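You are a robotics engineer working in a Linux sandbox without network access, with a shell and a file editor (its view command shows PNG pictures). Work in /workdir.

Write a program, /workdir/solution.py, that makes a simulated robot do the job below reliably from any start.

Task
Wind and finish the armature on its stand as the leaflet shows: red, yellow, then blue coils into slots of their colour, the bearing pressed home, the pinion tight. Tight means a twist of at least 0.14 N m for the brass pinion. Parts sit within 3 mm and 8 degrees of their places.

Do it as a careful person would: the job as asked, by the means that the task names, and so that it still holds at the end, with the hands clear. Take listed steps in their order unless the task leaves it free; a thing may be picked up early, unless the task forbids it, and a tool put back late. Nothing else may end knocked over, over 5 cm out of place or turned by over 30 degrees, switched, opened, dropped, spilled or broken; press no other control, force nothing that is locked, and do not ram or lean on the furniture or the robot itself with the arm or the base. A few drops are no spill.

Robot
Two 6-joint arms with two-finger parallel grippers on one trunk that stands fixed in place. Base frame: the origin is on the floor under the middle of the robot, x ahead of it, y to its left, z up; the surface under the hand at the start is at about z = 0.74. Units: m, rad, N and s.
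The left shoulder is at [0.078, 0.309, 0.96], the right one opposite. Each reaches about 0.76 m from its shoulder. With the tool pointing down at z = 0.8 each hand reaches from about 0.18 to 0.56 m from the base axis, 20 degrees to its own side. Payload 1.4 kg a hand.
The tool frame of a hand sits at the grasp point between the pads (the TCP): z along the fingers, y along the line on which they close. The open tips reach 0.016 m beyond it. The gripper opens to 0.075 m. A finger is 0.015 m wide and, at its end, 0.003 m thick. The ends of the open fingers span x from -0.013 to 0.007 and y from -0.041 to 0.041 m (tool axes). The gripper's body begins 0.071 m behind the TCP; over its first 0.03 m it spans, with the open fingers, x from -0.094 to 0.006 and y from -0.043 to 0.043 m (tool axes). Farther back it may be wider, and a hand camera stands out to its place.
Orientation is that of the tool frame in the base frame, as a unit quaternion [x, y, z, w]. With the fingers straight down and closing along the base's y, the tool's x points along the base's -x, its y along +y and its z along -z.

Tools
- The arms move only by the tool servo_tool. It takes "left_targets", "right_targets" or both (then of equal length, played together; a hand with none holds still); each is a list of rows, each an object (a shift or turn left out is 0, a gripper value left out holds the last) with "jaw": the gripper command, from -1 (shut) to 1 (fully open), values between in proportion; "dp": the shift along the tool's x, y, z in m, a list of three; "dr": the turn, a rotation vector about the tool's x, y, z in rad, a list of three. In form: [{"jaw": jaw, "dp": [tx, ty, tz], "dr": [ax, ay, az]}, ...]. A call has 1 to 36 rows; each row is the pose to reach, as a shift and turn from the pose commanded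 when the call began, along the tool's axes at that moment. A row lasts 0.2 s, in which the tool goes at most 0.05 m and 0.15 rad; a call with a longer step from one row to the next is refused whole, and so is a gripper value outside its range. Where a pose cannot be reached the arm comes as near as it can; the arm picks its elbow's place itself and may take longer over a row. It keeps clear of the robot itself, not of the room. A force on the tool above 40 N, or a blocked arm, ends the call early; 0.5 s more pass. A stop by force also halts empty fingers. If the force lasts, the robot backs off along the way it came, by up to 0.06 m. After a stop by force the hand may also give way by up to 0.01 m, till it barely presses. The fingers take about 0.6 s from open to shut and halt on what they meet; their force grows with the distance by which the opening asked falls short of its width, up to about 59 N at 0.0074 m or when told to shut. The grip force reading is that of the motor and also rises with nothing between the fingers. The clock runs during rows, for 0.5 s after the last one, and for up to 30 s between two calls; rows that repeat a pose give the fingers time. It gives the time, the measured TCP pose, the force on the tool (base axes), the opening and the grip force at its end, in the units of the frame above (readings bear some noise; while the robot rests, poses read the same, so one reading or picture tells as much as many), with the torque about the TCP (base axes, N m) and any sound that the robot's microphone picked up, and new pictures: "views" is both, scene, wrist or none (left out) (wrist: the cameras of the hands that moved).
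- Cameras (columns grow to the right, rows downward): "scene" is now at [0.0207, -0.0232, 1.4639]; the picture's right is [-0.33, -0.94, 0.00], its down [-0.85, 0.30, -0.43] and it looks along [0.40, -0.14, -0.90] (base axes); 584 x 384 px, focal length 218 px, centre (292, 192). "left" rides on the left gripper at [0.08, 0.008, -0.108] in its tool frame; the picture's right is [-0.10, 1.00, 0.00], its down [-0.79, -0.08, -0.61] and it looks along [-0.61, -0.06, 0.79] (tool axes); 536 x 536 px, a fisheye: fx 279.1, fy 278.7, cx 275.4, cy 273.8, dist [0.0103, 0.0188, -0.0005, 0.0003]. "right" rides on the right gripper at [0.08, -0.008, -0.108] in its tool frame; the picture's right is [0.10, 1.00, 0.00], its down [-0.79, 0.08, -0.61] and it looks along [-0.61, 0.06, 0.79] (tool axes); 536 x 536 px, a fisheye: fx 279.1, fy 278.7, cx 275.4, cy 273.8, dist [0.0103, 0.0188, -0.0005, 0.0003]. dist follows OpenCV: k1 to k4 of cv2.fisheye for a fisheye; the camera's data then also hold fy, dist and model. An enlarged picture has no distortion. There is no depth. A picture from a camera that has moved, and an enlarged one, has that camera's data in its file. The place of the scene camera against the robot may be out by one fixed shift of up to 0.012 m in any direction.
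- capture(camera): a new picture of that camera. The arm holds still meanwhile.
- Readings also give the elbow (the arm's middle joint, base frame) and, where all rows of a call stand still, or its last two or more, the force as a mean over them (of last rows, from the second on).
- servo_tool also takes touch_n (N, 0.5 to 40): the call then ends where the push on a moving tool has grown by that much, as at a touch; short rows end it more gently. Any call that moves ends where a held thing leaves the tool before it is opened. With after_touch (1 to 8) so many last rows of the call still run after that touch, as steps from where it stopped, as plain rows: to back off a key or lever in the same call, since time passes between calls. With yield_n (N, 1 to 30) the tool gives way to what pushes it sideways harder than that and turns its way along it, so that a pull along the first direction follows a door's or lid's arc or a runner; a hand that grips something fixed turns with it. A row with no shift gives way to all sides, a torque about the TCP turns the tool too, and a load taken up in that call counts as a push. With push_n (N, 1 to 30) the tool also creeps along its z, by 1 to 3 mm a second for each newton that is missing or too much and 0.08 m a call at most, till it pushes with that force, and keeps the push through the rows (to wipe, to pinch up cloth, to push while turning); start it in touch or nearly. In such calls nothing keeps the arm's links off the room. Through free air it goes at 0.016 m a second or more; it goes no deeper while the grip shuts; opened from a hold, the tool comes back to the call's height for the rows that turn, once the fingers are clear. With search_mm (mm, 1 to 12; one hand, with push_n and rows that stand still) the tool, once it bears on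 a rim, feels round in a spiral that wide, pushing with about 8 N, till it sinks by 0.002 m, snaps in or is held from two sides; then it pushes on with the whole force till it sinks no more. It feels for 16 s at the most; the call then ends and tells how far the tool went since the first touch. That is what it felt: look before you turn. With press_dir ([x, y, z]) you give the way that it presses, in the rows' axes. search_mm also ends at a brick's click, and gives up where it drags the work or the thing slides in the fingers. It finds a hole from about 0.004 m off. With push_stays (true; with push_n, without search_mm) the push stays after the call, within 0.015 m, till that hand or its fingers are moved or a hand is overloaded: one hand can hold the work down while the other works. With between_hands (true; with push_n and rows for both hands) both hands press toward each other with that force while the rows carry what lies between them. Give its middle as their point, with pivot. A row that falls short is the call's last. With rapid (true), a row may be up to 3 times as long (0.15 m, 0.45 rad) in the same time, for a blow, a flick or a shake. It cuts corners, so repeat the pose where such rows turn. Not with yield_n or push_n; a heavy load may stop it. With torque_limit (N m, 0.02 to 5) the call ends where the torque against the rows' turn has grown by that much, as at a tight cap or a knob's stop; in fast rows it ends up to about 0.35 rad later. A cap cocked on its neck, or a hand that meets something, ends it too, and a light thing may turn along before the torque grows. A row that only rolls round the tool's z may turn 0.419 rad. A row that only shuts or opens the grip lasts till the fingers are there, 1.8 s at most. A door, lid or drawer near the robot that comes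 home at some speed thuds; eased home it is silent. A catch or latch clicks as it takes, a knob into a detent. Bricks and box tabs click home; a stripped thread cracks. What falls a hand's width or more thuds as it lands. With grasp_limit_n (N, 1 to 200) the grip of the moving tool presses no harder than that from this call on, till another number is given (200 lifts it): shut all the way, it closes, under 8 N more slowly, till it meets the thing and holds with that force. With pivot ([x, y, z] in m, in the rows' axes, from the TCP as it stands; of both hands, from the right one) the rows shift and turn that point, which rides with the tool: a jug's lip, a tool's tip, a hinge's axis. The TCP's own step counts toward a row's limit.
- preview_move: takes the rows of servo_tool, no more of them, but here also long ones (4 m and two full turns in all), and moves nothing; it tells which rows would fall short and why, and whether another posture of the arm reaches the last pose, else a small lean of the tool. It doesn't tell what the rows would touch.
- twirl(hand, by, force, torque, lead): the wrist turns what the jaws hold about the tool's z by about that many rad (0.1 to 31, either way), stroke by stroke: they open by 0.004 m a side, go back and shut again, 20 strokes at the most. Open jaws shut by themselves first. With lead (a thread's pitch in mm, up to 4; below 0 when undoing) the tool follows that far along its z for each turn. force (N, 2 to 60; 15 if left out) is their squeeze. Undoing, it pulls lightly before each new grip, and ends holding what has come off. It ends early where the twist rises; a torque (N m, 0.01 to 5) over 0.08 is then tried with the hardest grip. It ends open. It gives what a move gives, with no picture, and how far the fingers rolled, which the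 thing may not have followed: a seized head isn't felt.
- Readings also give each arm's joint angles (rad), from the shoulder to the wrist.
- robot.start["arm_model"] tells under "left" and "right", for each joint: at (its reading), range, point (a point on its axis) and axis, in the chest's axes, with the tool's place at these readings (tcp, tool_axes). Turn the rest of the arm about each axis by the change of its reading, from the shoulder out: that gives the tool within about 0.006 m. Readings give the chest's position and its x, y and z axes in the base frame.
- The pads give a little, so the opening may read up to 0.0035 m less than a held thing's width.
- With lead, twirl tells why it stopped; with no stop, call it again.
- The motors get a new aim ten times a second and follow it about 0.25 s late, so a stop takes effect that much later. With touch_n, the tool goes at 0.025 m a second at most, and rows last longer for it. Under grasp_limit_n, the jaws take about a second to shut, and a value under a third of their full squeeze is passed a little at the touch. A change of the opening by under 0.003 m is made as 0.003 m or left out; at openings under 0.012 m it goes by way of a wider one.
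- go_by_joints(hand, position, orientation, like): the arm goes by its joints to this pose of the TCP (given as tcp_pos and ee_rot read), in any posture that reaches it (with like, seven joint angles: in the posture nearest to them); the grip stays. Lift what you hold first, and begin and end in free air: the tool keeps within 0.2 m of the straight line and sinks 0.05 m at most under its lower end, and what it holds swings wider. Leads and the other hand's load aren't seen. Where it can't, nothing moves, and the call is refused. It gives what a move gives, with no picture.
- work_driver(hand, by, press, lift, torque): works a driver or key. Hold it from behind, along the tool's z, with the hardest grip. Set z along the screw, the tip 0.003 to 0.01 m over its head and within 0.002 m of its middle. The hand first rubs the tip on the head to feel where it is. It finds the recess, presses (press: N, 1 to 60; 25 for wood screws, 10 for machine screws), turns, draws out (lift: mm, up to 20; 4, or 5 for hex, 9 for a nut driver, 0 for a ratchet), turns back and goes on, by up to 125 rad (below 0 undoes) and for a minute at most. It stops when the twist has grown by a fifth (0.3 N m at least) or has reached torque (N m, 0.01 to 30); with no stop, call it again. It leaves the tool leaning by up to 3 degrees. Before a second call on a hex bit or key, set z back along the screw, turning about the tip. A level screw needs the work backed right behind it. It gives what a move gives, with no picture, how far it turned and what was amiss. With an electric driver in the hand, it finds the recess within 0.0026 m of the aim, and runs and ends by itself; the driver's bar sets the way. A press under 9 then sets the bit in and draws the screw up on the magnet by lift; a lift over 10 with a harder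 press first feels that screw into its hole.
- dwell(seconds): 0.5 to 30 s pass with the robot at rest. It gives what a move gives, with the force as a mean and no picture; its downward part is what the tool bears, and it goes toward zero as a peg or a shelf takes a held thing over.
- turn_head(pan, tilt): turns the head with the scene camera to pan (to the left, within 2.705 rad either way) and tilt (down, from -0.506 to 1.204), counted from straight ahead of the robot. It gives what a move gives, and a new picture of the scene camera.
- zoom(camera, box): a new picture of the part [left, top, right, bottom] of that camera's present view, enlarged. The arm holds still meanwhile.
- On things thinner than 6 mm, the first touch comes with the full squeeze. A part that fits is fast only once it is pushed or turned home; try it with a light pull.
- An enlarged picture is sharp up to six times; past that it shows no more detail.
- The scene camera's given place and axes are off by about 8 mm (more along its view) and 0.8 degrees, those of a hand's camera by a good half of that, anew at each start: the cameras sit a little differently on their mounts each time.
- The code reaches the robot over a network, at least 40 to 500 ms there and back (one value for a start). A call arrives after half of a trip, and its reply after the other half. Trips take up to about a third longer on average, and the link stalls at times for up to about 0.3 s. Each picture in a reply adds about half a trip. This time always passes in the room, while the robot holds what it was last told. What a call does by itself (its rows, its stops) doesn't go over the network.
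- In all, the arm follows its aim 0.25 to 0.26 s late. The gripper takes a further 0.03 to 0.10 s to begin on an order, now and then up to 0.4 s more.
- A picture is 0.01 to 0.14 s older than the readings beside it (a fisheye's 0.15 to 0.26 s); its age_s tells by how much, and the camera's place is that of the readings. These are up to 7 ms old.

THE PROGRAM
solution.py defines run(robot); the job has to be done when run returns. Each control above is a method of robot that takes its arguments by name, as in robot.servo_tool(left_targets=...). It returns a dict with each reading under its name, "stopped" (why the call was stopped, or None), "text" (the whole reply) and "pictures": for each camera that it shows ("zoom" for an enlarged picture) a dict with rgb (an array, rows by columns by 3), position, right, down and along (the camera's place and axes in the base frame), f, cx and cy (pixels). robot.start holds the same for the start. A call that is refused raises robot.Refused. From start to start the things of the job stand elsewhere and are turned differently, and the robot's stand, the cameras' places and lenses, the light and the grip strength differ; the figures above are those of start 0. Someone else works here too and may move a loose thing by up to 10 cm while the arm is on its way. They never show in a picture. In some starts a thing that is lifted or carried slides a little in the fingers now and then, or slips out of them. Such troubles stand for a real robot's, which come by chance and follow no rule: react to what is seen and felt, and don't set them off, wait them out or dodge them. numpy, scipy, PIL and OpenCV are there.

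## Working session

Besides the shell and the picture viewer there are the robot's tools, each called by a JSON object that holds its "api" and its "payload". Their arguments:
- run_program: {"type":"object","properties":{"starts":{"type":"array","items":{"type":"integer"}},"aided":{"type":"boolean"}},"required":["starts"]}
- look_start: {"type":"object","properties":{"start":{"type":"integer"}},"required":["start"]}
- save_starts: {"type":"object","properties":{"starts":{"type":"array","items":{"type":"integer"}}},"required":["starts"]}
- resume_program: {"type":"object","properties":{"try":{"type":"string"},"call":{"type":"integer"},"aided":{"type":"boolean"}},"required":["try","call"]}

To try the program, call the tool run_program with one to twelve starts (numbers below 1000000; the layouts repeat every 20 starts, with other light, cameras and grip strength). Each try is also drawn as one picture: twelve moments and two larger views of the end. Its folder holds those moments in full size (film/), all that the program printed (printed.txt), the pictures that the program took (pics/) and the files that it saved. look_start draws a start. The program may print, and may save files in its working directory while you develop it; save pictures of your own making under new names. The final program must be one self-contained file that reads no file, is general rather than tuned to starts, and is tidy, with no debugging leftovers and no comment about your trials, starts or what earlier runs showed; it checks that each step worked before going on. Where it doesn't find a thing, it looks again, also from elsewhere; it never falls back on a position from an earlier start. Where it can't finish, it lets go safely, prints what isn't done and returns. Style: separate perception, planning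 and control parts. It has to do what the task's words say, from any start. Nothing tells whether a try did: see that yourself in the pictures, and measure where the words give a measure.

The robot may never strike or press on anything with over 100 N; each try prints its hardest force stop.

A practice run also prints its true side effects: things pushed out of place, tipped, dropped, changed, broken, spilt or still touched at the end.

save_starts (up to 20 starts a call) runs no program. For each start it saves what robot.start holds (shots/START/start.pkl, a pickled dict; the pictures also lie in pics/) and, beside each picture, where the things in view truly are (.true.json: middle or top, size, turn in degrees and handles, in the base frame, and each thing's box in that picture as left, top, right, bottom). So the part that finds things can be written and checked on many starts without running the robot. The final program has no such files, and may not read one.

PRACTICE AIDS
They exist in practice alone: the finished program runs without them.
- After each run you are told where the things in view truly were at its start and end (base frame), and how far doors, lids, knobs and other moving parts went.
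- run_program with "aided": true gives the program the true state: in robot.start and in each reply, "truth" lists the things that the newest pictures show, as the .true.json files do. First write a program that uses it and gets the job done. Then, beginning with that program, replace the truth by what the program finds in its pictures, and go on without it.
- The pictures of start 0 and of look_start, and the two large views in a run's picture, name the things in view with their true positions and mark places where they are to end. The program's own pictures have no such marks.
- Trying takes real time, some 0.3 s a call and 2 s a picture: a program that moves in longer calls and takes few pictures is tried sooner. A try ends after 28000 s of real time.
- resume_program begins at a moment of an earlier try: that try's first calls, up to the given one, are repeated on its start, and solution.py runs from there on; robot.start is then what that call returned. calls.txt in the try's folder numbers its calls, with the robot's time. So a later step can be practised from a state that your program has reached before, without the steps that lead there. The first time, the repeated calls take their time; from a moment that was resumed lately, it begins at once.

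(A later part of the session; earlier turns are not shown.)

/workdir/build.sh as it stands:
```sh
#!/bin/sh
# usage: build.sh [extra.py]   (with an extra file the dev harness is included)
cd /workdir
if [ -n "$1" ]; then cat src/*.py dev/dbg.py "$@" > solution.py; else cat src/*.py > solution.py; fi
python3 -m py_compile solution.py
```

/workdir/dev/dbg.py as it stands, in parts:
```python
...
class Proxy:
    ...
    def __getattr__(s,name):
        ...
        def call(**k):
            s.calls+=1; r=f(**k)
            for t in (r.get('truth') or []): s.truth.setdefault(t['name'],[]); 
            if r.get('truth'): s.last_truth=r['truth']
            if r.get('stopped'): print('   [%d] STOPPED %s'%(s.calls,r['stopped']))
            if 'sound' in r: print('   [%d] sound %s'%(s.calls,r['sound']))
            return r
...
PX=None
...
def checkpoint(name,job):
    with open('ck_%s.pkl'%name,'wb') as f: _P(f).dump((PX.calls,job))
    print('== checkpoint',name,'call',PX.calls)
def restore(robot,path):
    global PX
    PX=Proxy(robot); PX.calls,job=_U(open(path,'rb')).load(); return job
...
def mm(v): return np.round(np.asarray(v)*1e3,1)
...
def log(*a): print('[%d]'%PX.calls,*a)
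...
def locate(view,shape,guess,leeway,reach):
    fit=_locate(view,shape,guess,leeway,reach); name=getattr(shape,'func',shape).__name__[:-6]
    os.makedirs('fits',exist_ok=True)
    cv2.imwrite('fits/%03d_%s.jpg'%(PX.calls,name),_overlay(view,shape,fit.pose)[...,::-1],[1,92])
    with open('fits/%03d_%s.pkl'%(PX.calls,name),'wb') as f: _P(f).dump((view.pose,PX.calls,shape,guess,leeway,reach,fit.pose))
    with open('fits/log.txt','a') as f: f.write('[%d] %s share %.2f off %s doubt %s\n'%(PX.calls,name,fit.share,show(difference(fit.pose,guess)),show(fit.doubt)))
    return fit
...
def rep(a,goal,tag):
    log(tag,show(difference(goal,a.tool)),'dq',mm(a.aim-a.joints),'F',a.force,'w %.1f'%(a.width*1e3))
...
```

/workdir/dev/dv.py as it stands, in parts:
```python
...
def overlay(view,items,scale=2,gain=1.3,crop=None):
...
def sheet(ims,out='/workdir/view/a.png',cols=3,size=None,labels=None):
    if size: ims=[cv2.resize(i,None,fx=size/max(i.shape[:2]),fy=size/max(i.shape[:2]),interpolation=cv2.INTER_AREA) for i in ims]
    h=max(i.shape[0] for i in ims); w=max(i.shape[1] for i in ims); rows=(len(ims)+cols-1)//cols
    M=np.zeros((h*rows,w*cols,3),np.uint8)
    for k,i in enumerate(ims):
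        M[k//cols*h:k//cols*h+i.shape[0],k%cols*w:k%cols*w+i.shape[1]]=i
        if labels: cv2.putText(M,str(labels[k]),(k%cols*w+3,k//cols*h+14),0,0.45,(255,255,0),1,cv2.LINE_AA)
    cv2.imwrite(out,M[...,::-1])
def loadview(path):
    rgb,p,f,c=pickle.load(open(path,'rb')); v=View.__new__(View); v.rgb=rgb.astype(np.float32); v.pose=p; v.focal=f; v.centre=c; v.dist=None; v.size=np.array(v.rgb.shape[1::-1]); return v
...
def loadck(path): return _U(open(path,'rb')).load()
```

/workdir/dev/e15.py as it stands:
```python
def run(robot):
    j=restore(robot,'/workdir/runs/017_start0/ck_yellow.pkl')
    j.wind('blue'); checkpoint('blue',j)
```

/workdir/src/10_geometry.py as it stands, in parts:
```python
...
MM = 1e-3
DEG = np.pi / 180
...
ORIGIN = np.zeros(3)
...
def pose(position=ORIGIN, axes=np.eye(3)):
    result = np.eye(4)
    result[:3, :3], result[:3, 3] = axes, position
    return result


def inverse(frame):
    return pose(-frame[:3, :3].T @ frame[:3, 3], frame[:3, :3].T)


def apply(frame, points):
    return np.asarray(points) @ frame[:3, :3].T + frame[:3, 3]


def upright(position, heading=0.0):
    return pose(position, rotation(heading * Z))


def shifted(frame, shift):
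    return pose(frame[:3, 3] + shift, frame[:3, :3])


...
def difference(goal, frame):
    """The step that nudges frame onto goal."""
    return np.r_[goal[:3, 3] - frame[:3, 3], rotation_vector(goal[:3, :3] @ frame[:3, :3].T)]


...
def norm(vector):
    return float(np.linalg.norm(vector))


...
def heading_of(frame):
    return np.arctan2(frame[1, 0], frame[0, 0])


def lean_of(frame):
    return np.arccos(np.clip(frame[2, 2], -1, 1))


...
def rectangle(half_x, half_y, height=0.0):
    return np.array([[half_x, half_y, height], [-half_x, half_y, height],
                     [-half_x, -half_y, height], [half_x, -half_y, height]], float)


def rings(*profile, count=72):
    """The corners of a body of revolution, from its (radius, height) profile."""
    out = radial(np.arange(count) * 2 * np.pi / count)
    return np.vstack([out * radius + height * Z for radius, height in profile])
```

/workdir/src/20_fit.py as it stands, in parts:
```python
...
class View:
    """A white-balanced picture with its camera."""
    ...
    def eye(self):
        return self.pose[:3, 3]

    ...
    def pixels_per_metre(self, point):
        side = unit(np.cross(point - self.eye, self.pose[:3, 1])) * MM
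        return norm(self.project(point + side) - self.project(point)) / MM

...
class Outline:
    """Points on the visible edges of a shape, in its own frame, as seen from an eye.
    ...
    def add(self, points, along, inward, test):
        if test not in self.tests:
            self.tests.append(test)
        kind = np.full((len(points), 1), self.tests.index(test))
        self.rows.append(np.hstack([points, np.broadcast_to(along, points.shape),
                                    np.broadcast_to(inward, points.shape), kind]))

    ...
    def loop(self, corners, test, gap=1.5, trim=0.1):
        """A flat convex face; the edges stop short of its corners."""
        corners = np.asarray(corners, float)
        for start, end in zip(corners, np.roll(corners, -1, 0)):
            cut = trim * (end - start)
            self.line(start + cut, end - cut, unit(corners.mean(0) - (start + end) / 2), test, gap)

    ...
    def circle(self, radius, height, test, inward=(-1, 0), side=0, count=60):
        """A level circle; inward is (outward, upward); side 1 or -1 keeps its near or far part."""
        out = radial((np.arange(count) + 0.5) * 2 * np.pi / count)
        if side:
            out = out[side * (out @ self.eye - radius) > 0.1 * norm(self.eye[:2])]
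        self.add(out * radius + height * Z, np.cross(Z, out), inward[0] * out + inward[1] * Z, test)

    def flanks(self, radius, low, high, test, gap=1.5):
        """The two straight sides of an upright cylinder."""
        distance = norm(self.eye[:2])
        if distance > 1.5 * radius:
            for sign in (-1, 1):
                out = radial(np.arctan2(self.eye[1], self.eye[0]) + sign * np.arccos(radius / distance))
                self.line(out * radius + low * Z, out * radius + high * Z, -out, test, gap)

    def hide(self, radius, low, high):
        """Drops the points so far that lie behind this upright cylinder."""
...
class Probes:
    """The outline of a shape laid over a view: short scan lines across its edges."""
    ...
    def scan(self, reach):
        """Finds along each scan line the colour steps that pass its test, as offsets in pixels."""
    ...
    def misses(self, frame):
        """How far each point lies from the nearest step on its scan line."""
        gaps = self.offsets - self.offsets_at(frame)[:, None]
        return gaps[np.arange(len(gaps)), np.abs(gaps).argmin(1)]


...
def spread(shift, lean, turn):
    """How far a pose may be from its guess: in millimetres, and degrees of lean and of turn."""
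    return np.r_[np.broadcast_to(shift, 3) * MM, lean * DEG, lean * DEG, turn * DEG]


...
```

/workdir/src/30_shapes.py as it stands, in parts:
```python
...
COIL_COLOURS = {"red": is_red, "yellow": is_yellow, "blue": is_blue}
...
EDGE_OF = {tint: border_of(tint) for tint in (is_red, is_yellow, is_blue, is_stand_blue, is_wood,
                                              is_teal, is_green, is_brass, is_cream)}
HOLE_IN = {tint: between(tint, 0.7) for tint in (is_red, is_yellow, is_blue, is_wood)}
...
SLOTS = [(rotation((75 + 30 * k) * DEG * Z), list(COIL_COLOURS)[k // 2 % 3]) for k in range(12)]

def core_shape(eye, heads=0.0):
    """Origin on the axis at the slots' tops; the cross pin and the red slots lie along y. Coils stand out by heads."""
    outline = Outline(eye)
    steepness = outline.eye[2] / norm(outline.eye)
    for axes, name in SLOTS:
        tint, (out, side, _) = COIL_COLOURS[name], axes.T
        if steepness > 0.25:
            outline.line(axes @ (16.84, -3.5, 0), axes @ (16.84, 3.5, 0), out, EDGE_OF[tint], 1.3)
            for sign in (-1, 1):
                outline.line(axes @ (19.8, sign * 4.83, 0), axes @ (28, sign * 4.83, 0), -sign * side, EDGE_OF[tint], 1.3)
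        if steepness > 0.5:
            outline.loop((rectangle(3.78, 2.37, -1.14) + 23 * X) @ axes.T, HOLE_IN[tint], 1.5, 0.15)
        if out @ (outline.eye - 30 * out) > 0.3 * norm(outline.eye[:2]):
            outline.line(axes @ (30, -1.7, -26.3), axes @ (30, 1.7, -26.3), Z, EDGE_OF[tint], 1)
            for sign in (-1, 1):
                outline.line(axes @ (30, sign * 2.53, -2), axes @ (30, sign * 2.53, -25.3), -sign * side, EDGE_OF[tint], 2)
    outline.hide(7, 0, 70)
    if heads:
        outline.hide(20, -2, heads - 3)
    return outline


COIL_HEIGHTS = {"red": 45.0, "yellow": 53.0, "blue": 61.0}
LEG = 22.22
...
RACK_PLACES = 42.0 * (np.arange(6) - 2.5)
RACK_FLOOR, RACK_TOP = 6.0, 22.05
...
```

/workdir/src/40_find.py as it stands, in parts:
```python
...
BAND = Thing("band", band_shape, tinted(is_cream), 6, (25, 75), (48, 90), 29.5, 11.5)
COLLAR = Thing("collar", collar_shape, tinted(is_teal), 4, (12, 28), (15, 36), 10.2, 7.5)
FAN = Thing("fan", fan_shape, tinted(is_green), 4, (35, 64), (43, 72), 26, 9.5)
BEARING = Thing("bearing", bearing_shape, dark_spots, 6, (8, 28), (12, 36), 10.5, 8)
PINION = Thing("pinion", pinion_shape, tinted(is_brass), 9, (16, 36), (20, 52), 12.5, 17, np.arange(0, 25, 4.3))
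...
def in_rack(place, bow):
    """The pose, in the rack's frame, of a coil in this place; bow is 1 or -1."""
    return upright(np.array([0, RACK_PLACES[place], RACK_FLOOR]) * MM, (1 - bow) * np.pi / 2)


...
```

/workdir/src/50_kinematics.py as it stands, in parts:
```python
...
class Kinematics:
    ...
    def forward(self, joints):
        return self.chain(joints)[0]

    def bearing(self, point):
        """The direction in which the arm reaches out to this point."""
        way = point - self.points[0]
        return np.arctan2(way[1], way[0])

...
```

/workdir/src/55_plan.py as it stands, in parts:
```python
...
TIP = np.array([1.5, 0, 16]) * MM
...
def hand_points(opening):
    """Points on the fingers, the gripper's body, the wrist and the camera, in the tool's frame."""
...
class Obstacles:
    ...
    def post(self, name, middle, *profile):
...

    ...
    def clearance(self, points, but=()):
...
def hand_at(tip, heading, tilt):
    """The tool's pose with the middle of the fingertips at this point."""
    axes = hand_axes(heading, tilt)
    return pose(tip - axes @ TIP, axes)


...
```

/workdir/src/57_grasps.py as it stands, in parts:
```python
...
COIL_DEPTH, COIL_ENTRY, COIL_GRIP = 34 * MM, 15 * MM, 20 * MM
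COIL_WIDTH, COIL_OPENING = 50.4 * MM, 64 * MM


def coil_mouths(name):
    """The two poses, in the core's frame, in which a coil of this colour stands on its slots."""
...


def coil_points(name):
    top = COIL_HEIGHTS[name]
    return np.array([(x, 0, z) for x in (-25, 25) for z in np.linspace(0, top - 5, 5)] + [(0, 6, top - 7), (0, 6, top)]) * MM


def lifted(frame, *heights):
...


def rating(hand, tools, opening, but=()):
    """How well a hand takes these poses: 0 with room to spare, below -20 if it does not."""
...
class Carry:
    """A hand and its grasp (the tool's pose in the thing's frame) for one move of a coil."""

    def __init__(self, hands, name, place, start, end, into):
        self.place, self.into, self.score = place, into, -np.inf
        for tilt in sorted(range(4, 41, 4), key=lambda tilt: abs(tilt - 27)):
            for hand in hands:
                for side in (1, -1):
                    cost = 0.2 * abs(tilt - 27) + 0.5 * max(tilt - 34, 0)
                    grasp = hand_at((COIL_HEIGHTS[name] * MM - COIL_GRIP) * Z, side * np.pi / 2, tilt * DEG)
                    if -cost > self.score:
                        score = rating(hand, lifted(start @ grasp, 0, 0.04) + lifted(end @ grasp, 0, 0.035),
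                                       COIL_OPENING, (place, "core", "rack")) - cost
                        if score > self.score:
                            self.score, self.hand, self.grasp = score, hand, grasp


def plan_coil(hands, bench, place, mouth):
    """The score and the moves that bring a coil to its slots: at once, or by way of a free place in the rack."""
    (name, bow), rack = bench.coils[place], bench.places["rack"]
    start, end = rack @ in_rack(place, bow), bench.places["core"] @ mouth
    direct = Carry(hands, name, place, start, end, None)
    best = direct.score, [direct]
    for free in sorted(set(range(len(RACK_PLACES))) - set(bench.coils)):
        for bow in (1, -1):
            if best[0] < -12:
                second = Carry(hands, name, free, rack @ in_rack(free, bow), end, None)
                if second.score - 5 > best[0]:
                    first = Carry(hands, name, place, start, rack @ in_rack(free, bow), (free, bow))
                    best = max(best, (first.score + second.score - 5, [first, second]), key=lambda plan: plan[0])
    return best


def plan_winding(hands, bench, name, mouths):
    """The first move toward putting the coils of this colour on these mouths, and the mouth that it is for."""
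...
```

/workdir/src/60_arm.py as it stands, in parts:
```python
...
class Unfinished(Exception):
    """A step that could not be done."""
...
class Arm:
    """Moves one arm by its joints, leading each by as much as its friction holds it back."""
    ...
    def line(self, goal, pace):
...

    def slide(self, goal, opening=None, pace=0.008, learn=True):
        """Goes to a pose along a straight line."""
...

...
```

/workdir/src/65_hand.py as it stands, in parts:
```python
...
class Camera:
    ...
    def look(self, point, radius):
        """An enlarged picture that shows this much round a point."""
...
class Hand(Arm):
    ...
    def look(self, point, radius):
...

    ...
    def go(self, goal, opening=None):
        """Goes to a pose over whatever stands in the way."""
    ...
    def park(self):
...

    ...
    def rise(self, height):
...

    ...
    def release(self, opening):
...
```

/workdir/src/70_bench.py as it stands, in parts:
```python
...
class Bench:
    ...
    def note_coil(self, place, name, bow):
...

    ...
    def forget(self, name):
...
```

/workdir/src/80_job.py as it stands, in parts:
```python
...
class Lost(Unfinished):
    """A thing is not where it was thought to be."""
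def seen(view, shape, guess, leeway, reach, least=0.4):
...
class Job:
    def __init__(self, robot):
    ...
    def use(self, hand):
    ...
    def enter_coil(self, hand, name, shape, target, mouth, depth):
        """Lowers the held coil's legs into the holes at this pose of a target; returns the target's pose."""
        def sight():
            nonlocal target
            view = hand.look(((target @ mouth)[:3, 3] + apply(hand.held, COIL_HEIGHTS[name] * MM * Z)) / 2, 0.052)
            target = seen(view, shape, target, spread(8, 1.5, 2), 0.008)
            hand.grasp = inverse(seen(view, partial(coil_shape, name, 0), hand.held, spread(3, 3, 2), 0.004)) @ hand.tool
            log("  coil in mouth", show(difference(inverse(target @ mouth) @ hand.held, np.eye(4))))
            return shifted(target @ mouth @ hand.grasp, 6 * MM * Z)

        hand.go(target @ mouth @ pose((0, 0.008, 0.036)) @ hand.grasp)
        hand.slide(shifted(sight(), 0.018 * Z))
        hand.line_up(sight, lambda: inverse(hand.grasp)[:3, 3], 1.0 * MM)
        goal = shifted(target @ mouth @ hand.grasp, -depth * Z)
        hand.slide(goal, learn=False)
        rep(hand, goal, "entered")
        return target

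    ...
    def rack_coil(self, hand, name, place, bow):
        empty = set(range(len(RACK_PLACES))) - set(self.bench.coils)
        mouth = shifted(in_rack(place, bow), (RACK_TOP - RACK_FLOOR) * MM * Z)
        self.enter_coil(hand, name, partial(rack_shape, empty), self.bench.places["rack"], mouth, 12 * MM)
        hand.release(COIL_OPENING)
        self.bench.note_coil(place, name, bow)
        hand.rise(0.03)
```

```bash
cd /workdir && python3 - <<'EOF'
s=open('src/57_grasps.py').read()
s=s.replace('''COIL_WIDTH, COIL_OPENING = 50.4 * MM, 64 * MM
''','''COIL_WIDTH, COIL_OPENING = 50.4 * MM, 64 * MM
COIL_HOVER = pose((0, 8 * MM, 36 * MM))
''')
s=s.replace('''def coil_points(name):''','''def rack_mouth(place, bow):
    return shifted(in_rack(place, bow), (RACK_TOP - RACK_FLOOR) * MM * Z)


def coil_points(name):''')
s=s.replace('''lifted(start @ grasp, 0, 0.04) + lifted(end @ grasp, 0, 0.035),''','''lifted(start @ grasp, 0, 0.04) + lifted(mouth @ grasp, 0) + lifted(mouth @ COIL_HOVER @ grasp, 0.005),''')
s=s.replace("def __init__(self, hands, name, place, start, end, into):","def __init__(self, hands, name, place, start, mouth, into):")
s=s.replace("for free in sorted(set(range(len(RACK_PLACES))) - set(bench.coils)):","for free in sorted(set(range(len(RACK_PLACES))) - set(bench.coils) | {place}):")
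s=s.replace("first = Carry(hands, name, place, start, rack @ in_rack(free, bow), (free, bow))","first = Carry(hands, name, place, start, rack @ rack_mouth(free, bow), (free, bow))")
s=s.replace("if best[0] < -12:","if best[0] < -9:")
open('src/57_grasps.py','w').write(s)
s=open('src/80_job.py').read()
s=s.replace("hand.go(target @ mouth @ pose((0, 0.008, 0.036)) @ hand.grasp)","hand.go(target @ mouth @ COIL_HOVER @ hand.grasp)")
s=s.replace('''        mouth = shifted(in_rack(place, bow), (RACK_TOP - RACK_FLOOR) * MM * Z)
        self.enter_coil(hand, name, partial(rack_shape, empty), self.bench.places["rack"], mouth, 12 * MM)''','''        self.enter_coil(hand, name, partial(rack_shape, empty), self.bench.places["rack"], rack_mouth(place, bow), 12 * MM)''')
open('src/80_job.py','w').write(s)
EOF
cat > dev/t_plan.py <<'EOF'
exec(open('/workdir/dev/dv.py').read())
import time
_,j=loadck('runs/017_start0/ck_core.pkl'); b=j.bench
for name in COIL_COLOURS:
    mouths=coil_mouths(name)
    while mouths:
        t=time.time(); c,k=plan_winding(j.hands,b,name,mouths)
        print(name,c.place,'->',c.into or np.round(heading_of(mouths[k])/DEG+90),c.hand.side,'tilt',np.round(180-lean_of(c.grasp)/DEG),'score %.1f'%c.score,'%.1fs'%(time.time()-t))
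        b.forget(c.place)
        if c.into: b.note_coil(c.into[0],name,c.into[1])
        else: mouths.pop(k)
EOF
python3 dev/t_plan.py
```

```text
red 0 -> 0.0 right tilt 32.0 score -1.0 1.9s
red 1 -> 180.0 left tilt 40.0 score -11.1 1.4s
yellow 2 -> (0, 1) left tilt 28.0 score -0.2 4.4s
yellow 0 -> 60.0 right tilt 32.0 score -1.1 5.8s
yellow 3 -> (0, -1) left tilt 20.0 score -12.7 2.2s
yellow 0 -> 240.0 right tilt 32.0 score -1.1 0.1s
blue 4 -> 120.0 left tilt 36.0 score -2.8 6.5s
blue 5 -> (2, -1) left tilt 16.0 score -2.2 3.5s
blue 2 -> -60.0 left tilt 40.0 score -5.6 0.2s
```

```bash
cd /workdir && sed -i 's/COIL_HOVER = pose((0, 8 \* MM, 36 \* MM))/COIL_HOVER = pose((0, 3 * MM, 36 * MM))/' src/57_grasps.py && python3 dev/t_plan.py && ./build.sh dev/e15.py
```

```text
red 0 -> 0.0 right tilt 32.0 score -1.0 1.9s
red 1 -> 180.0 left tilt 40.0 score -12.2 1.4s
yellow 2 -> (0, 1) left tilt 28.0 score -0.2 4.3s
yellow 0 -> 60.0 right tilt 32.0 score -1.1 5.6s
yellow 3 -> (0, -1) left tilt 16.0 score -12.4 2.2s
yellow 0 -> 240.0 right tilt 32.0 score -1.1 0.1s
blue 4 -> 120.0 left tilt 36.0 score -2.8 6.4s
blue 5 -> (2, -1) left tilt 16.0 score -2.2 3.4s
blue 2 -> -60.0 left tilt 40.0 score -5.6 0.2s
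```

{"api": "resume_program", "payload": {"try": "017_start0", "call": 140}}

```text
start 0: the program ran to its end; ended at 486 s after 58 calls; force stops 0; side effects: none; picture: runs/022_start0/film.png
truly, at the start (base frame, m): unwound core middle [0.53, -0.26, 0.828], turned -70.0 degrees; red sleeved coil middle [0.495, 0.038, 0.768], turned 0.0 degrees; red sleeved coil middle [0.495, 0.08, 0.768], turned 0.0 degrees; yellow sleeved coil middle [0.495, 0.122, 0.772], turned 0.0 degrees; yellow sleeved coil middle [0.495, 0.164, 0.772], turned 0.0 degrees; blue sleeved coil middle [0.495, 0.206, 0.776], turned 0.0 degrees; blue sleeved coil middle [0.495, 0.248, 0.776], turned 0.0 degrees; binding band middle [0.587, -0.376, 0.746], turned -82.0 degrees; shaft collar middle [0.541, -0.127, 0.744], turned -74.0 degrees; cooling fan middle [0.365, -0.255, 0.745], turned -73.0 degrees; ball bearing middle [0.405, -0.44, 0.744], turned -118.0 degrees; brass pinion middle [0.394, -0.352, 0.749], turned -117.0 degrees
truly, at the end (base frame, m): unwound core middle [0.455, -0.1, 0.832], turned -90.0 degrees; red sleeved coil middle [0.463, -0.101, 0.834], turned -89.0 degrees; red sleeved coil middle [0.447, -0.1, 0.834], turned 90.0 degrees; yellow sleeved coil middle [0.46, -0.093, 0.838], turned -29.0 degrees; yellow sleeved coil middle [0.452, -0.108, 0.838], turned 151.0 degrees; blue sleeved coil middle [0.451, -0.093, 0.842], turned 30.0 degrees; blue sleeved coil middle [0.46, -0.107, 0.842], turned -150.0 degrees; binding band middle [0.587, -0.376, 0.746], turned -82.0 degrees; shaft collar middle [0.541, -0.127, 0.744], turned -74.0 degrees; cooling fan middle [0.365, -0.255, 0.745], turned -73.0 degrees; ball bearing middle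 [0.405, -0.44, 0.744], turned -118.0 degrees; brass pinion middle [0.394, -0.352, 0.749], turned -117.0 degrees; leaflet middle [0.801, -0.17, 0.873], turned -84.0 degrees
[140] --- blue 4 None 0 left 36 -2.8
[147] at coil [1.3 0.1 2. ] [-0.  -0.1  0.4] dq [  1.6  -5.6 -10.7   0.4   6.6  14.1] F [-0.9  0.1 -0.7] w 63.0
[151]   coil in mouth [ 3.1  6.2 33.9] [-0.5 -0.3  0.5]
[153]   coil in mouth [ 0.6  2.1 22.8] [0.3 0.1 0.1]
[155]   coil in mouth [0.9 0.  6.1] [-0.2  0.1  0.2]
[156] entered [-1.  -0.9  1.2] [-0.3  0.1 -0. ] dq [ 3.  -7.3 -7.9 -0.8  2.5  9.1] F [-0.7  1.8 -1.6] w 50.6
[158]   seated 0.86 [ -0.1  -0.6 -34. ] [-2.1 -0.   0. ]
[159] --- blue 5 (2, -1) 0 left 16 -2.2
[165] at coil [-0.1 -0.5  1.1] [-0.  0. -0.] dq [ 2.5 -7.1 -8.4  2.3  5.1  6.3] F [ 0.  -0.3 -1. ] w 63.6
[170]   coil in mouth [ 0.9  0.7 38.7] [-0.3 -0.2  6.9]
[172]   coil in mouth [-0.5  0.9 23.4] [ 0.6 -0.   0.3]
[174]   coil in mouth [-2.  -1.4  6.1] [-0.7  0.2 -0.2]
[176]   coil in mouth [ 1.1 -1.7  6.3] [-0.5 -0.4 -0.2]
[178]   coil in mouth [0.4 0.3 6.5] [-0.1 -0.3 -0.2]
[179] entered [ 0.   0.1 -0.1] [-0. -0. -0.] dq [ 1.  -7.  -5.2 -0.8  5.6  4.3] F [ 2.2 -0.5 -0.1] w 50.0
[181] --- blue 2 None 0 left 40 -5.6
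[186] at coil [-0.2 -1.3  0.6] [-0.2  0.1 -0. ] dq [  3.5  -5.2 -10.7   1.8   1.2   7.3] F [-4.7  1.4 -1. ] w 64.0
[190]   coil in mouth [-0.6  0.5 31.9] [-1.1 -0.2 -0.2]
[192]   coil in mouth [-0.2  0.6 24.3] [ 0.1 -0.   0.2]
[194]   coil in mouth [ 0.1 -0.1  6.3] [ 0.   0.1 -1. ]
[195] entered [ 0.3  0.5 -0.4] [ 0.1 -0.   0.1] dq [ 1.9 -5.8 -9.1  0.7  7.9  5.5] F [ 1.6  1.  -0.7] w 50.6
[197]   seated 0.45 [ -0.4  -0.1 -34. ] [-1.2 -0.1 -0.6]
== checkpoint blue call 198
```

```bash
cd /workdir && cat > dev/t.py <<'EOF'
exec(open('/workdir/dev/dv.py').read())
def edge(a,b): return np.ones(a.shape[:-1],bool)
def shaft_shape(eye):
    o=Outline(eye)
    o.flanks(7,18,27,any_edge,1); o.flanks(5.5,31,45,any_edge,1); o.flanks(4,49,55,any_edge,1); o.flanks(3.8,57,65,any_edge,1)
    o.circle(3.5,66.8,any_edge,count=24); o.circle(7,27.7,any_edge,side=1,count=30); o.circle(5.5,45.6,any_edge,side=1,count=30)
    return o
ims=[]
def view_of(run,call):
    import json
    vp,_,shape,guess,lee,reach,fp=loadck(f'runs/{run}/fits/{call:03d}_core.pkl')
    im=cv2.imread(f'runs/{run}/fits/{call:03d}_core.jpg')
    return vp,fp
for k in (73,75,79):
    v=loadview('runs/016_start0/v%d.pkl'%k); _,_,shape,guess,lee,reach,fp=loadck('runs/016_start0/fits/%03d_core.pkl'%k)
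    p=Probes(v,shaft_shape,fp); p.scan(6); m=p.misses(fp); s=v.pixels_per_metre(apply(fp,0.05*Z))*MM; P=p.points/MM; ok=np.abs(m)<5
    for name,sel in (('sleeve',P[:,2]<27.5),('shaft',(P[:,2]>30)&(P[:,2]<45.3)),('seat',(P[:,2]>48)&(P[:,2]<56)),('thread',(P[:,2]>56)&(P[:,2]<66))):
        print(k,name,[ (int((sel&ok&(P[:,1]*sg>0)).sum()), round(float(np.median(m[sel&ok&(P[:,1]*sg>0)])/s),2)) for sg in (-1,1)])
    im=overlay(v,[(shaft_shape,fp)],scale=3,gain=1.5,crop=60); ims.append(im[::-1,::-1].copy())
sheet(ims,cols=3)
EOF
python3 dev/t.py 2>&1 | grep -v Warn; grep -h -A12 '"name": "shaft collar"' start0/pics/*.true.json 2>/dev/null | tr -d ' \n' | head -c 600; python3 - <<'EOF'
import json,glob
S={}
for f in glob.glob('/workdir/shots/*/pics/*.true.json')+glob.glob('/workdir/shots/*/*.true.json'):
    d=json.load(open(f)); d=d if isinstance(d,list) else d.get('things',d)
    for t in d:
        if isinstance(t,dict) and 'size' in t: S.setdefault(t['name'],set()).add(tuple(t['size']))
for k,v in S.items():
    if any(w in k for w in ('band','collar','fan','bearing','pinion','core','coil')): print(k,sorted(v)[:4])
EOF
```

```text
73 sleeve [(9, 0.07), (9, -0.01)]
73 shaft [(14, -0.01), (13, -0.03)]
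73 seat [(6, -0.01), (6, -0.02)]
73 thread [(8, 0.08), (8, 0.11)]
75 sleeve [(9, -0.01), (2, 0.36)]
75 shaft [(14, -0.02), (14, -0.01)]
75 seat [(6, -0.03), (6, -0.01)]
75 thread [(8, 0.13), (8, 0.16)]
79 sleeve [(9, -0.02), (7, -0.0)]
79 shaft [(14, -0.01), (14, -0.02)]
79 seat [(6, 0.09), (6, 0.04)]
79 thread [(8, -0.07), (8, -0.03)]
unwound core [(0.06, 0.06, 0.161)]
red sleeved coil [(0.051, 0.009, 0.045)]
yellow sleeved coil [(0.051, 0.009, 0.053)]
blue sleeved coil [(0.051, 0.009, 0.061)]
binding band [(0.059, 0.059, 0.012)]
shaft collar [(0.02, 0.02, 0.008)]
cooling fan [(0.052, 0.052, 0.01)]
ball bearing [(0.021, 0.021, 0.008)]
brass pinion [(0.025, 0.025, 0.017)]
```

View /workdir/view/a.png

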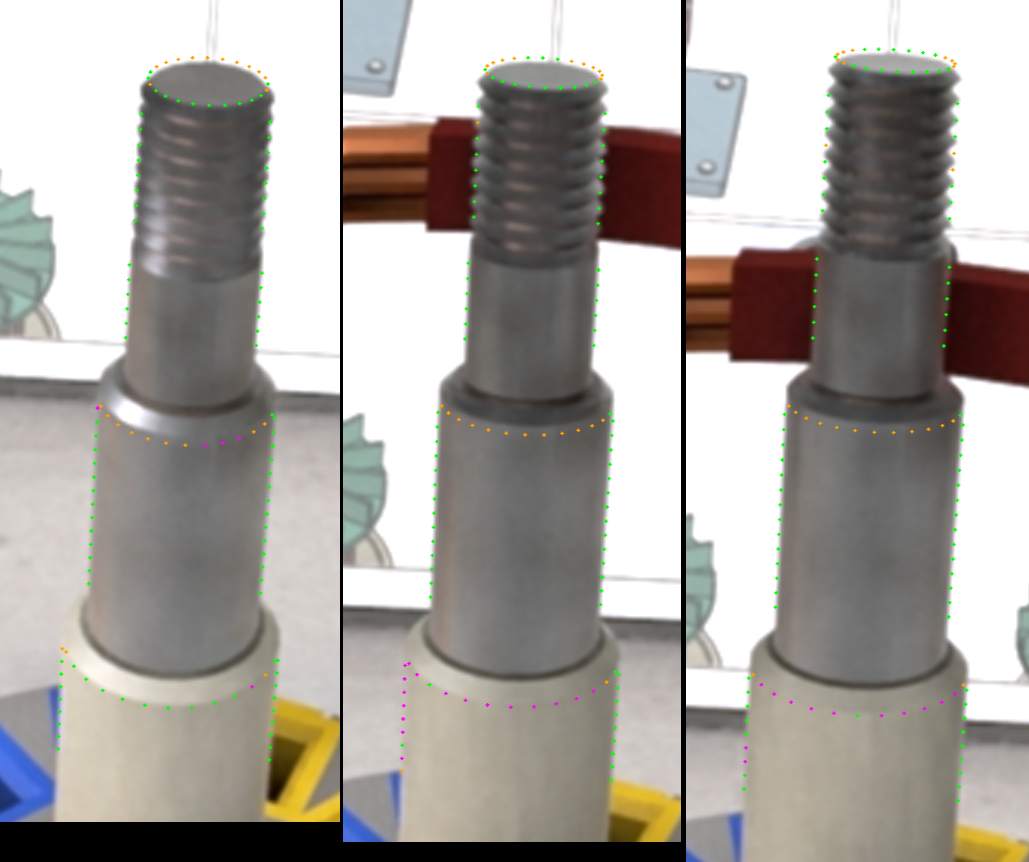

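```bash
cd /workdir && python3 - <<'EOF'
s=open('src/30_shapes.py').read()
a=s.index('def core_shape'); b=s.index('COIL_HEIGHTS =')
s=s[:a]+'''def add_stripes(outline):
    for axes, name in SLOTS:
        edge, (out, side, _) = EDGE_OF[COIL_COLOURS[name]], axes.T
        if out @ (outline.eye - 30 * out) > 0.3 * norm(outline.eye[:2]):
            outline.line(axes @ (30, -1.7, -26.3), axes @ (30, 1.7, -26.3), Z, edge, 1)
            for sign in (-1, 1):
                outline.line(axes @ (30, sign * 2.53, -2), axes @ (30, sign * 2.53, -25.3), -sign * side, edge, 2)


def core_shape(eye, heads=0.0):
    """Origin on the axis at the slots' tops; the cross pin and the red slots lie along y. Coils stand out by heads."""
    outline = Outline(eye)
    steepness = outline.eye[2] / norm(outline.eye)
    for axes, name in SLOTS:
        tint, (out, side, _) = COIL_COLOURS[name], axes.T
        if steepness > 0.25:
            outline.line(axes @ (16.84, -3.5, 0), axes @ (16.84, 3.5, 0), out, EDGE_OF[tint], 1.3)
            for sign in (-1, 1):
                outline.line(axes @ (19.8, sign * 4.83, 0), axes @ (28, sign * 4.83, 0), -sign * side, EDGE_OF[tint], 1.3)
        if steepness > 0.5:
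            outline.loop((rectangle(3.78, 2.37, -1.14) + 23 * X) @ axes.T, HOLE_IN[tint], 1.5, 0.15)
    add_stripes(outline)
    outline.hide(7, 0, 70)
    if heads:
        outline.hide(20, -2, heads - 3)
    return outline


SHAFT_TOP = 66.7


def armature_shape(rings_on, eye):
    """The wound core's stripes and shaft, less what rings (radius, bottom, top) on it or over it hide."""
    outline = Outline(eye)
    add_stripes(outline)
    outline.flanks(5.5, 30, 45.5, any_edge, 1)
    outline.flanks(4, 48.5, 55.5, any_edge, 0.7)
    outline.flanks(3.85, 57, 65, any_edge, 1)
    outline.circle(3.35, SHAFT_TOP, any_edge, count=24)
    for ring in rings_on:
        outline.hide(*ring)
    return outline


'''+s[b:]
open('src/30_shapes.py','w').write(s)

s=open('src/57_grasps.py').read()
s=s.rstrip('\n')+'''


RING_SEATS = {BAND: 0.0, COLLAR: 28.5 * MM, FAN: 36.3 * MM, BEARING: 46.8 * MM, PINION: 54.8 * MM}
RING_GRIPS = {BAND: 5 * MM, COLLAR: 3.5 * MM, FAN: 3.5 * MM, BEARING: 3.5 * MM, PINION: 8 * MM}


def ring_opening(ring):
    return min(2 * ring.radius + 18 * MM, Arm.OPEN)


def facing(tool):
    """The heading in which a hand's camera looks."""
    return np.arctan2(-tool[0, 1], tool[1, 1])


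def best_heading(hand, tip, tilt, opening, heights, but):
    """The score and the heading with which a hand best brings its tips to a point and sees it."""
    best = -np.inf, 0.0
    for turn in sorted(range(-105, 106, 15), key=abs):
        cost, heading = 0.03 * abs(turn), hand.kinematics.bearing(tip) + turn * DEG
        if -cost > best[0]:
            tools = lifted(hand_at(tip, heading, tilt), *heights)
            sight = np.linspace(apply(tools[0], hand.mount[:3, 3]), tip + 0.02 * Z, 12)
            blocked = max(0.012 - hand.obstacles.clearance(sight, but), 0) / MM
            best = max(best, (rating(hand, tools, opening, but) - cost - blocked, heading))
    return best


def plan_ring(hands, ring, place, core):
    """The hand, its tilt, and its headings on the bench and at the shaft, for fitting a ring."""
    best, grip, opening = (-np.inf,), RING_GRIPS[ring] * Z, ring_opening(ring)
    for tilt in (20, 25, 15, 30, 10, 35, 40):
        for hand in hands:
            cost = 0.3 * abs(tilt - 20)
            if -cost - 1 > best[0]:
                pick = best_heading(hand, place[:3, 3] + grip, tilt * DEG, opening, (0, 0.04), (ring.name,))
                put = best_heading(hand, apply(core, grip), tilt * DEG, opening, (RING_SEATS[ring], 0.09), ("core", "coils"))
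                best = max(best, (pick[0] + put[0] - cost, hand, tilt * DEG, pick[1], put[1]), key=lambda plan: plan[0])
    if best[0] < -45:
        raise Unfinished(f"no hand can bring the {ring.name} to the shaft")
    return best[1:]


'''
open('src/57_grasps.py','w').write(s)

s=open('src/80_job.py').read()
s=s.rstrip('\n')+'''

    def take_ring(self, hand, ring, tilt, heading):
        frame, opening = self.bench.places[ring.name], ring_opening(ring)
        tool = lambda height: hand_at(frame[:3, 3] + (RING_GRIPS[ring] + height) * Z, heading, tilt)
        hand.go(tool(0.035), opening)
        for height, reach in ((0.012, 0.016), (0, 0.005)):
            view = hand.look(frame[:3, 3] + ring.height / 2 * Z, ring.radius * 1.1 + reach)
            start, _ = ring.best_heading(view, frame, reach)
            frame = seen(view, ring.shape, start, spread(6, 1, 5), 0.002)
            log("  ring at", mm(frame[:3, 3]), "%.1f" % (lean_of(frame) / DEG))
            hand.slide(tool(height))
        rep(hand, tool(0), "at ring")
        if not hand.grip(2 * ring.radius, 15):
            raise Lost(f"the {ring.name} is not in the fingers")
        log("  width %.1f" % (hand.width / MM))
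        self.bench.forget(ring.name)
        hand.grasp = inverse(upright(tool(0)[:3, 3] - tool(0)[:3, :3] @ -TIP - RING_GRIPS[ring] * Z, heading_of(frame))) @ hand.tool
        hand.load = rings((ring.radius, 0), (ring.radius, ring.height), count=12)
        hand.rise(0.03)
        self.see_held(hand, ring, spread(3, 3, 5), 0.005)

    def see_held(self, hand, ring, leeway, reach):
        view = hand.look(apply(hand.held, ring.height / 2 * Z), ring.radius * 1.1 + 0.008)
        start, _ = ring.best_heading(view, hand.held, reach)
        frame = seen(view, ring.shape, start, leeway, 0.002, 0.3)
        log("  in hand", show(difference(frame, hand.held)))
        hand.grasp = inverse(frame) @ hand.tool


'''
open('src/80_job.py','w').write(s)
EOF
cat >> dev/dbg.py <<'EOF'
def keep(name,v): pickle.dump((v.rgb.astype(np.float16),v.pose,v.focal,v.centre),open('%s.pkl'%name,'wb'))
_look=Camera.look
def _l(s,point,radius):
    v=_look(s,point,radius); os.makedirs('views',exist_ok=True)
    pickle.dump((s.white,v.pose,v.focal,v.centre,cv2.imencode('.png',PX.rgb)[1]),open('views/%03d.pkl'%PX.calls,'wb')); return v
Camera.look=_l
EOF
python3 - <<'EOF'
s=open('/workdir/dev/dbg.py').read()
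s=s.replace("            if r.get('stopped'):","            if 'zoom' in (r.get('pictures') or {}): s.rgb=r['pictures']['zoom']['rgb']\n            if r.get('stopped'):")
open('/workdir/dev/dbg.py','w').write(s)
EOF
cat >> dev/dv.py <<'EOF'
def rundir(run): return glob.glob('/workdir/runs/%s*'%run)[0]
def getview(run,call):
    w,p,f,c,png=pickle.load(open(rundir(run)+'/views/%03d.pkl'%call,'rb'))
    v=View(dict(rgb=cv2.imdecode(png,1),position=p[:3,3],right=p[:3,0],down=p[:3,1],along=p[:3,2],f=f[0],fy=f[1],cx=c[0]+0.5,cy=c[1]+0.5),w); return v
def getfit(run,call,name): return loadck(rundir(run)+'/fits/%03d_%s.pkl'%(call,name))[2:]
def show(d): return '%s %s'%(np.round(d[:3]*1e3,2),np.round(np.degrees(d[3:]),2))
EOF
cat > dev/e16.py <<'EOF'
def run(robot):
    j=restore(robot,'/workdir/runs/022_start0/ck_blue.pkl'); b=j.bench; ring=BAND; core=b.places['core']
    hand,tilt,h0,h1=plan_ring(j.hands,ring,b.places[ring.name],core); log(hand.side,tilt/DEG,h0/DEG,h1/DEG)
    j.use(hand); j.take_ring(hand,ring,tilt,h0)
    def goal(z): return core@upright(z*Z,h1-heading_of(core)-facing(hand.grasp))@hand.grasp
    hand.go(goal(0.085))
    for z in (0.06,0.034,0.02,0.004):
        v=hand.look(apply(core,0.03*Z),0.062); zz=(inverse(core)@hand.held)[2,3]/MM
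        core=seen(v,partial(armature_shape,[]),core,spread(6,1,2),0.006,0.3)
        f=locate(v,ring.shape,hand.held,spread(2,2,1),0.003); hand.grasp=inverse(f.pose)@hand.tool
        log('ring on core %.2f'%f.share,show(difference(inverse(core)@f.pose,upright(ORIGIN,heading_of(inverse(core)@f.pose)))),'core',show(difference(core,b.places['core'])))
        hand.slide(goal(z),learn=z>0.025); rep(hand,goal(z),'down')
    hand.release(hand.OPEN)
    v=hand.look(apply(core,0.02*Z),0.055)
    core=seen(v,partial(armature_shape,[]),core,spread(6,1,2),0.006,0.3)
    f=locate(v,ring.shape,core,spread(4,3,1),0.005)
    log('ring on core %.2f'%f.share,show(difference(inverse(core)@f.pose,np.eye(4))),'core',show(difference(core,b.places['core'])))
    hand.rise(0.04)
    b.obstacles.post('band',b.places['core'][:3,3],(30,118))
    checkpoint('band',j)
EOF
./build.sh dev/e16.py
```

```text
(no output)
```

{"api": "resume_program", "payload": {"try": "022_start0", "call": 198}}

```text
start 0: the program crashed; ended at 509 s after 8 calls; force stops 0; side effects: none; picture: runs/023_start0/film.png
truly, at the start (base frame, m): unwound core middle [0.53, -0.26, 0.828], turned -70.0 degrees; red sleeved coil middle [0.495, 0.038, 0.768], turned 0.0 degrees; red sleeved coil middle [0.495, 0.08, 0.768], turned 0.0 degrees; yellow sleeved coil middle [0.495, 0.122, 0.772], turned 0.0 degrees; yellow sleeved coil middle [0.495, 0.164, 0.772], turned 0.0 degrees; blue sleeved coil middle [0.495, 0.206, 0.776], turned 0.0 degrees; blue sleeved coil middle [0.495, 0.248, 0.776], turned 0.0 degrees; binding band middle [0.587, -0.376, 0.746], turned -82.0 degrees; shaft collar middle [0.541, -0.127, 0.744], turned -74.0 degrees; cooling fan middle [0.365, -0.255, 0.745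], turned -73.0 degrees; ball bearing middle [0.405, -0.44, 0.744], turned -118.0 degrees; brass pinion middle [0.394, -0.352, 0.749], turned -117.0 degrees
truly, at the end (base frame, m): unwound core middle [0.455, -0.1, 0.832], turned -91.0 degrees; blue sleeved coil middle [0.453, -0.098, 0.872], turned 44.0 degrees; blue sleeved coil middle [0.555, -0.071, 0.743], turned 119.0 degrees; binding band middle [0.59, -0.363, 0.746], turned -83.0 degrees; shaft collar middle [0.586, -0.155, 0.744], turned -55.0 degrees; cooling fan middle [0.365, -0.255, 0.745], turned -73.0 degrees; brass pinion middle [0.394, -0.352, 0.749], turned -117.0 degrees; leaflet middle [0.801, -0.17, 0.873], turned -84.0 degrees; large pink wire reel middle [0.885, -0.6, 0.905], turned 10.0 degrees
[198] right 20.0 -8.714164748208086 26.362257369940686
[202]   ring at [ 581.3 -381.1  741.8] 0.7
[204]   ring at [ 581.2 -381.2  741.6] 0.6
[205] at ring [-3.3 -2.  -5.6] [-0.   0.9 -0.2] dq [ -2.5  10.9 -10.2   6.1   8.9   3.8] F [-1.1  0.4  0.2] w 75.0
   [206] STOPPED stopped in row 3 (right hand): the held thing left the tool; the commanded pose is now the measured one
Traceback (most recent call last):
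  File "solution.py", line 1604, in run
    j.use(hand); j.take_ring(hand,ring,tilt,h0)
                 ~~~~~~~~~~~^^^^^^^^^^^^^^^^^^^
  File "solution.py", line 1519, in take_ring
    raise Lost(f"the {ring.name} is not in the fingers")
<run_path>.Lost: the band is not in the fingers
```

```bash
cd /workdir && cat runs/023_start0/calls.txt | tail -10; ls runs/023_start0/film; cat > dev/moves.py <<'EOF'
exec(open('/workdir/dev/dv.py').read())
run=rundir(sys.argv[1]); a,b=map(int,sys.argv[2].split('-'))
_,j=loadck(sys.argv[3]); H={h.side:h for h in j.hands}
f=open(run+'/moves.pkl','rb')
while True:
    try: call,side,q0,path,q1,leads,w,learn,aim=pickle.load(f)
    except EOFError: break
    if a<=call<=b:
        K=H[side].kinematics; print(call,side,len(path),'dq',np.round((path[-1]-q0)*1e3),'miss',np.round((q1-path[-1])*1e3),np.round(np.degrees(q1)))
        if len(sys.argv)>4:
            for q in path[::3]: T=K.forward(q); print('    ',np.round(T[:3,3]*1e3),round(facing(T)/DEG),round(180-lean_of(T)/DEG),'%.0f'%(j.bench.obstacles.clearance(apply(T,hand_points(0.075)))*1e3))
EOF
python3 dev/moves.py 023 199-201 runs/022_start0/ck_blue.pkl v
```

```text
197 482.4 s zoom
198 485.5 s servo_tool
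199 492.1 s servo_tool
200 493.3 s servo_tool
201 498.7 s servo_tool
202 499.3 s zoom
203 502.3 s servo_tool
204 502.9 s zoom
205 505.3 s servo_tool
206 508.3 s servo_tool
00_326s.png
01_351s.png
02_351s.png
03_372s.png
04_400s.png
05_424s.png
06_424s.png
07_448s.png
08_473s.png
09_499s.png
10_499s.png
11_509s.png
200 left 31 dq [-1614.  -807.   643.   685.   167.   149.] miss [ 316.  422. -805.  229.  -13.  -90.] [-30.  21.  56.  87.  92. -11.]
     [ 452. -104.  935.] -60 41 32
     [462. -84. 952.] -57 40 28
     [484. -36. 957.] -51 38 43
     [509.  52. 965.] -41 35 125
     [514. 179. 976.] -26 31 196
     [476. 316. 987.] -7 25 209
     [400. 419. 994.] 11 20 253
     [321. 474. 998.] 27 15 309
     [ 264.  494. 1000.] 37 12 347
     [ 233.  499. 1000.] 43 11 367
     [ 220.  500. 1000.] 45 10 374
201 right 19 dq [ 722. 1061. -706. -516.   19.   92.] miss [  5. -14.   9.  -9.  -4.   7.] [-8. 57. 61. 42. 89.  3.]
     [ 226. -502. 1002.] -44 11 274
     [ 258. -511.  995.] -41 12 255
     [ 330. -518.  971.] -34 13 212
     [ 433. -499.  921.] -25 16 162
     [ 519. -448.  860.] -16 18 95
     [ 562. -403.  816.] -11 19 47
     [ 577. -381.  796.] -9 20 28
```

View /workdir/runs/023_start0/film.png

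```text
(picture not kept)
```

```bash
cd /workdir && cat > dev/e17.py <<'EOF'
def run(robot):
    print(robot.start['left_joint angles'],robot.start['clock'])
    j=restore(robot,'/workdir/runs/022_start0/ck_blue.pkl'); L=j.left; print(L.joints,L.aim,L.reply['clock'])
    f=robot.servo_tool
    def spy(**k):
        r=f(**k); rows=k['left_targets']; print(len(rows),r['clock'],[l for l in r['text'].split('\n') if not l.startswith(('left_','right_','chest','head','clock'))],r['left_joint angles'],np.round(L.aim,2)); return r
    robot.servo_tool=spy
    L.park(); print(L.aim)
EOF
./build.sh dev/e17.py
```

```text
(no output)
```

{"api": "resume_program", "payload": {"try": "022_start0", "call": 198}}

```text
start 0: the program ran to its end; ended at 493 s after 2 calls; force stops 0; side effects: none; picture: runs/024_start0/film.png
truly, at the start (base frame, m): unwound core middle [0.53, -0.26, 0.828], turned -70.0 degrees; red sleeved coil middle [0.495, 0.038, 0.768], turned 0.0 degrees; red sleeved coil middle [0.495, 0.08, 0.768], turned 0.0 degrees; yellow sleeved coil middle [0.495, 0.122, 0.772], turned 0.0 degrees; yellow sleeved coil middle [0.495, 0.164, 0.772], turned 0.0 degrees; blue sleeved coil middle [0.495, 0.206, 0.776], turned 0.0 degrees; blue sleeved coil middle [0.495, 0.248, 0.776], turned 0.0 degrees; binding band middle [0.587, -0.376, 0.746], turned -82.0 degrees; shaft collar middle [0.541, -0.127, 0.744], turned -74.0 degrees; cooling fan middle [0.365, -0.255, 0.745], turned -73.0 degrees; ball bearing middle [0.405, -0.44, 0.744], turned -118.0 degrees; brass pinion middle [0.394, -0.352, 0.749], turned -117.0 degrees
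truly, at the end (base frame, m): unwound core middle [0.455, -0.1, 0.832], turned -91.0 degrees; red sleeved coil middle [0.463, -0.1, 0.834], turned -90.0 degrees; red sleeved coil middle [0.447, -0.099, 0.834], turned 89.0 degrees; yellow sleeved coil middle [0.46, -0.093, 0.838], turned -31.0 degrees; yellow sleeved coil middle [0.451, -0.107, 0.838], turned 150.0 degrees; blue sleeved coil middle [0.453, -0.098, 0.872], turned 44.0 degrees; blue sleeved coil middle [0.555, -0.071, 0.743], turned 119.0 degrees; binding band middle [0.587, -0.376, 0.746], turned -82.0 degrees; shaft collar middle [0.586, -0.155, 0.744], turned -55.0 degrees; cooling fan middle [0.365, -0.255, 0.745], turned -73.0 degrees; ball bearing middle [0.405, -0.44, 0.744], turned -118.0 degrees; brass pinion middle [0.394, -0.352, 0.749], turned -117.0 degrees
[0.717, 0.752, 0.0, 0.906, 0.871, 1.405, -0.37] 485.5
[ 0.77  0.75  1.13  0.6   1.45 -0.26] [ 0.77  0.74  1.14  0.59  1.46 -0.25] 485.5
36 491.9 ['left hand out of reach, approached as far as the arm can: row 26 (row 26: joint 4 at its end (1 is at the shoulder); short by 0.009 m and 0.035 rad)', "left joints allow a turn about the tool's z of: [1.92, -2.269]"] [-0.534, 0.367, 0.0, 0.984, 1.511, 1.607, -0.197] [ 0.77  0.74  1.14  0.59  1.46 -0.25]
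1 493.2 ["left joints allow a turn about the tool's z of: [1.92, -2.269]"] [-0.531, 0.37, 0.0, 0.965, 1.511, 1.606, -0.194] [-0.86 -0.1   1.79  1.31  1.64 -0.09]
[-0.85 -0.06  1.77  1.28  1.62 -0.1 ]
```

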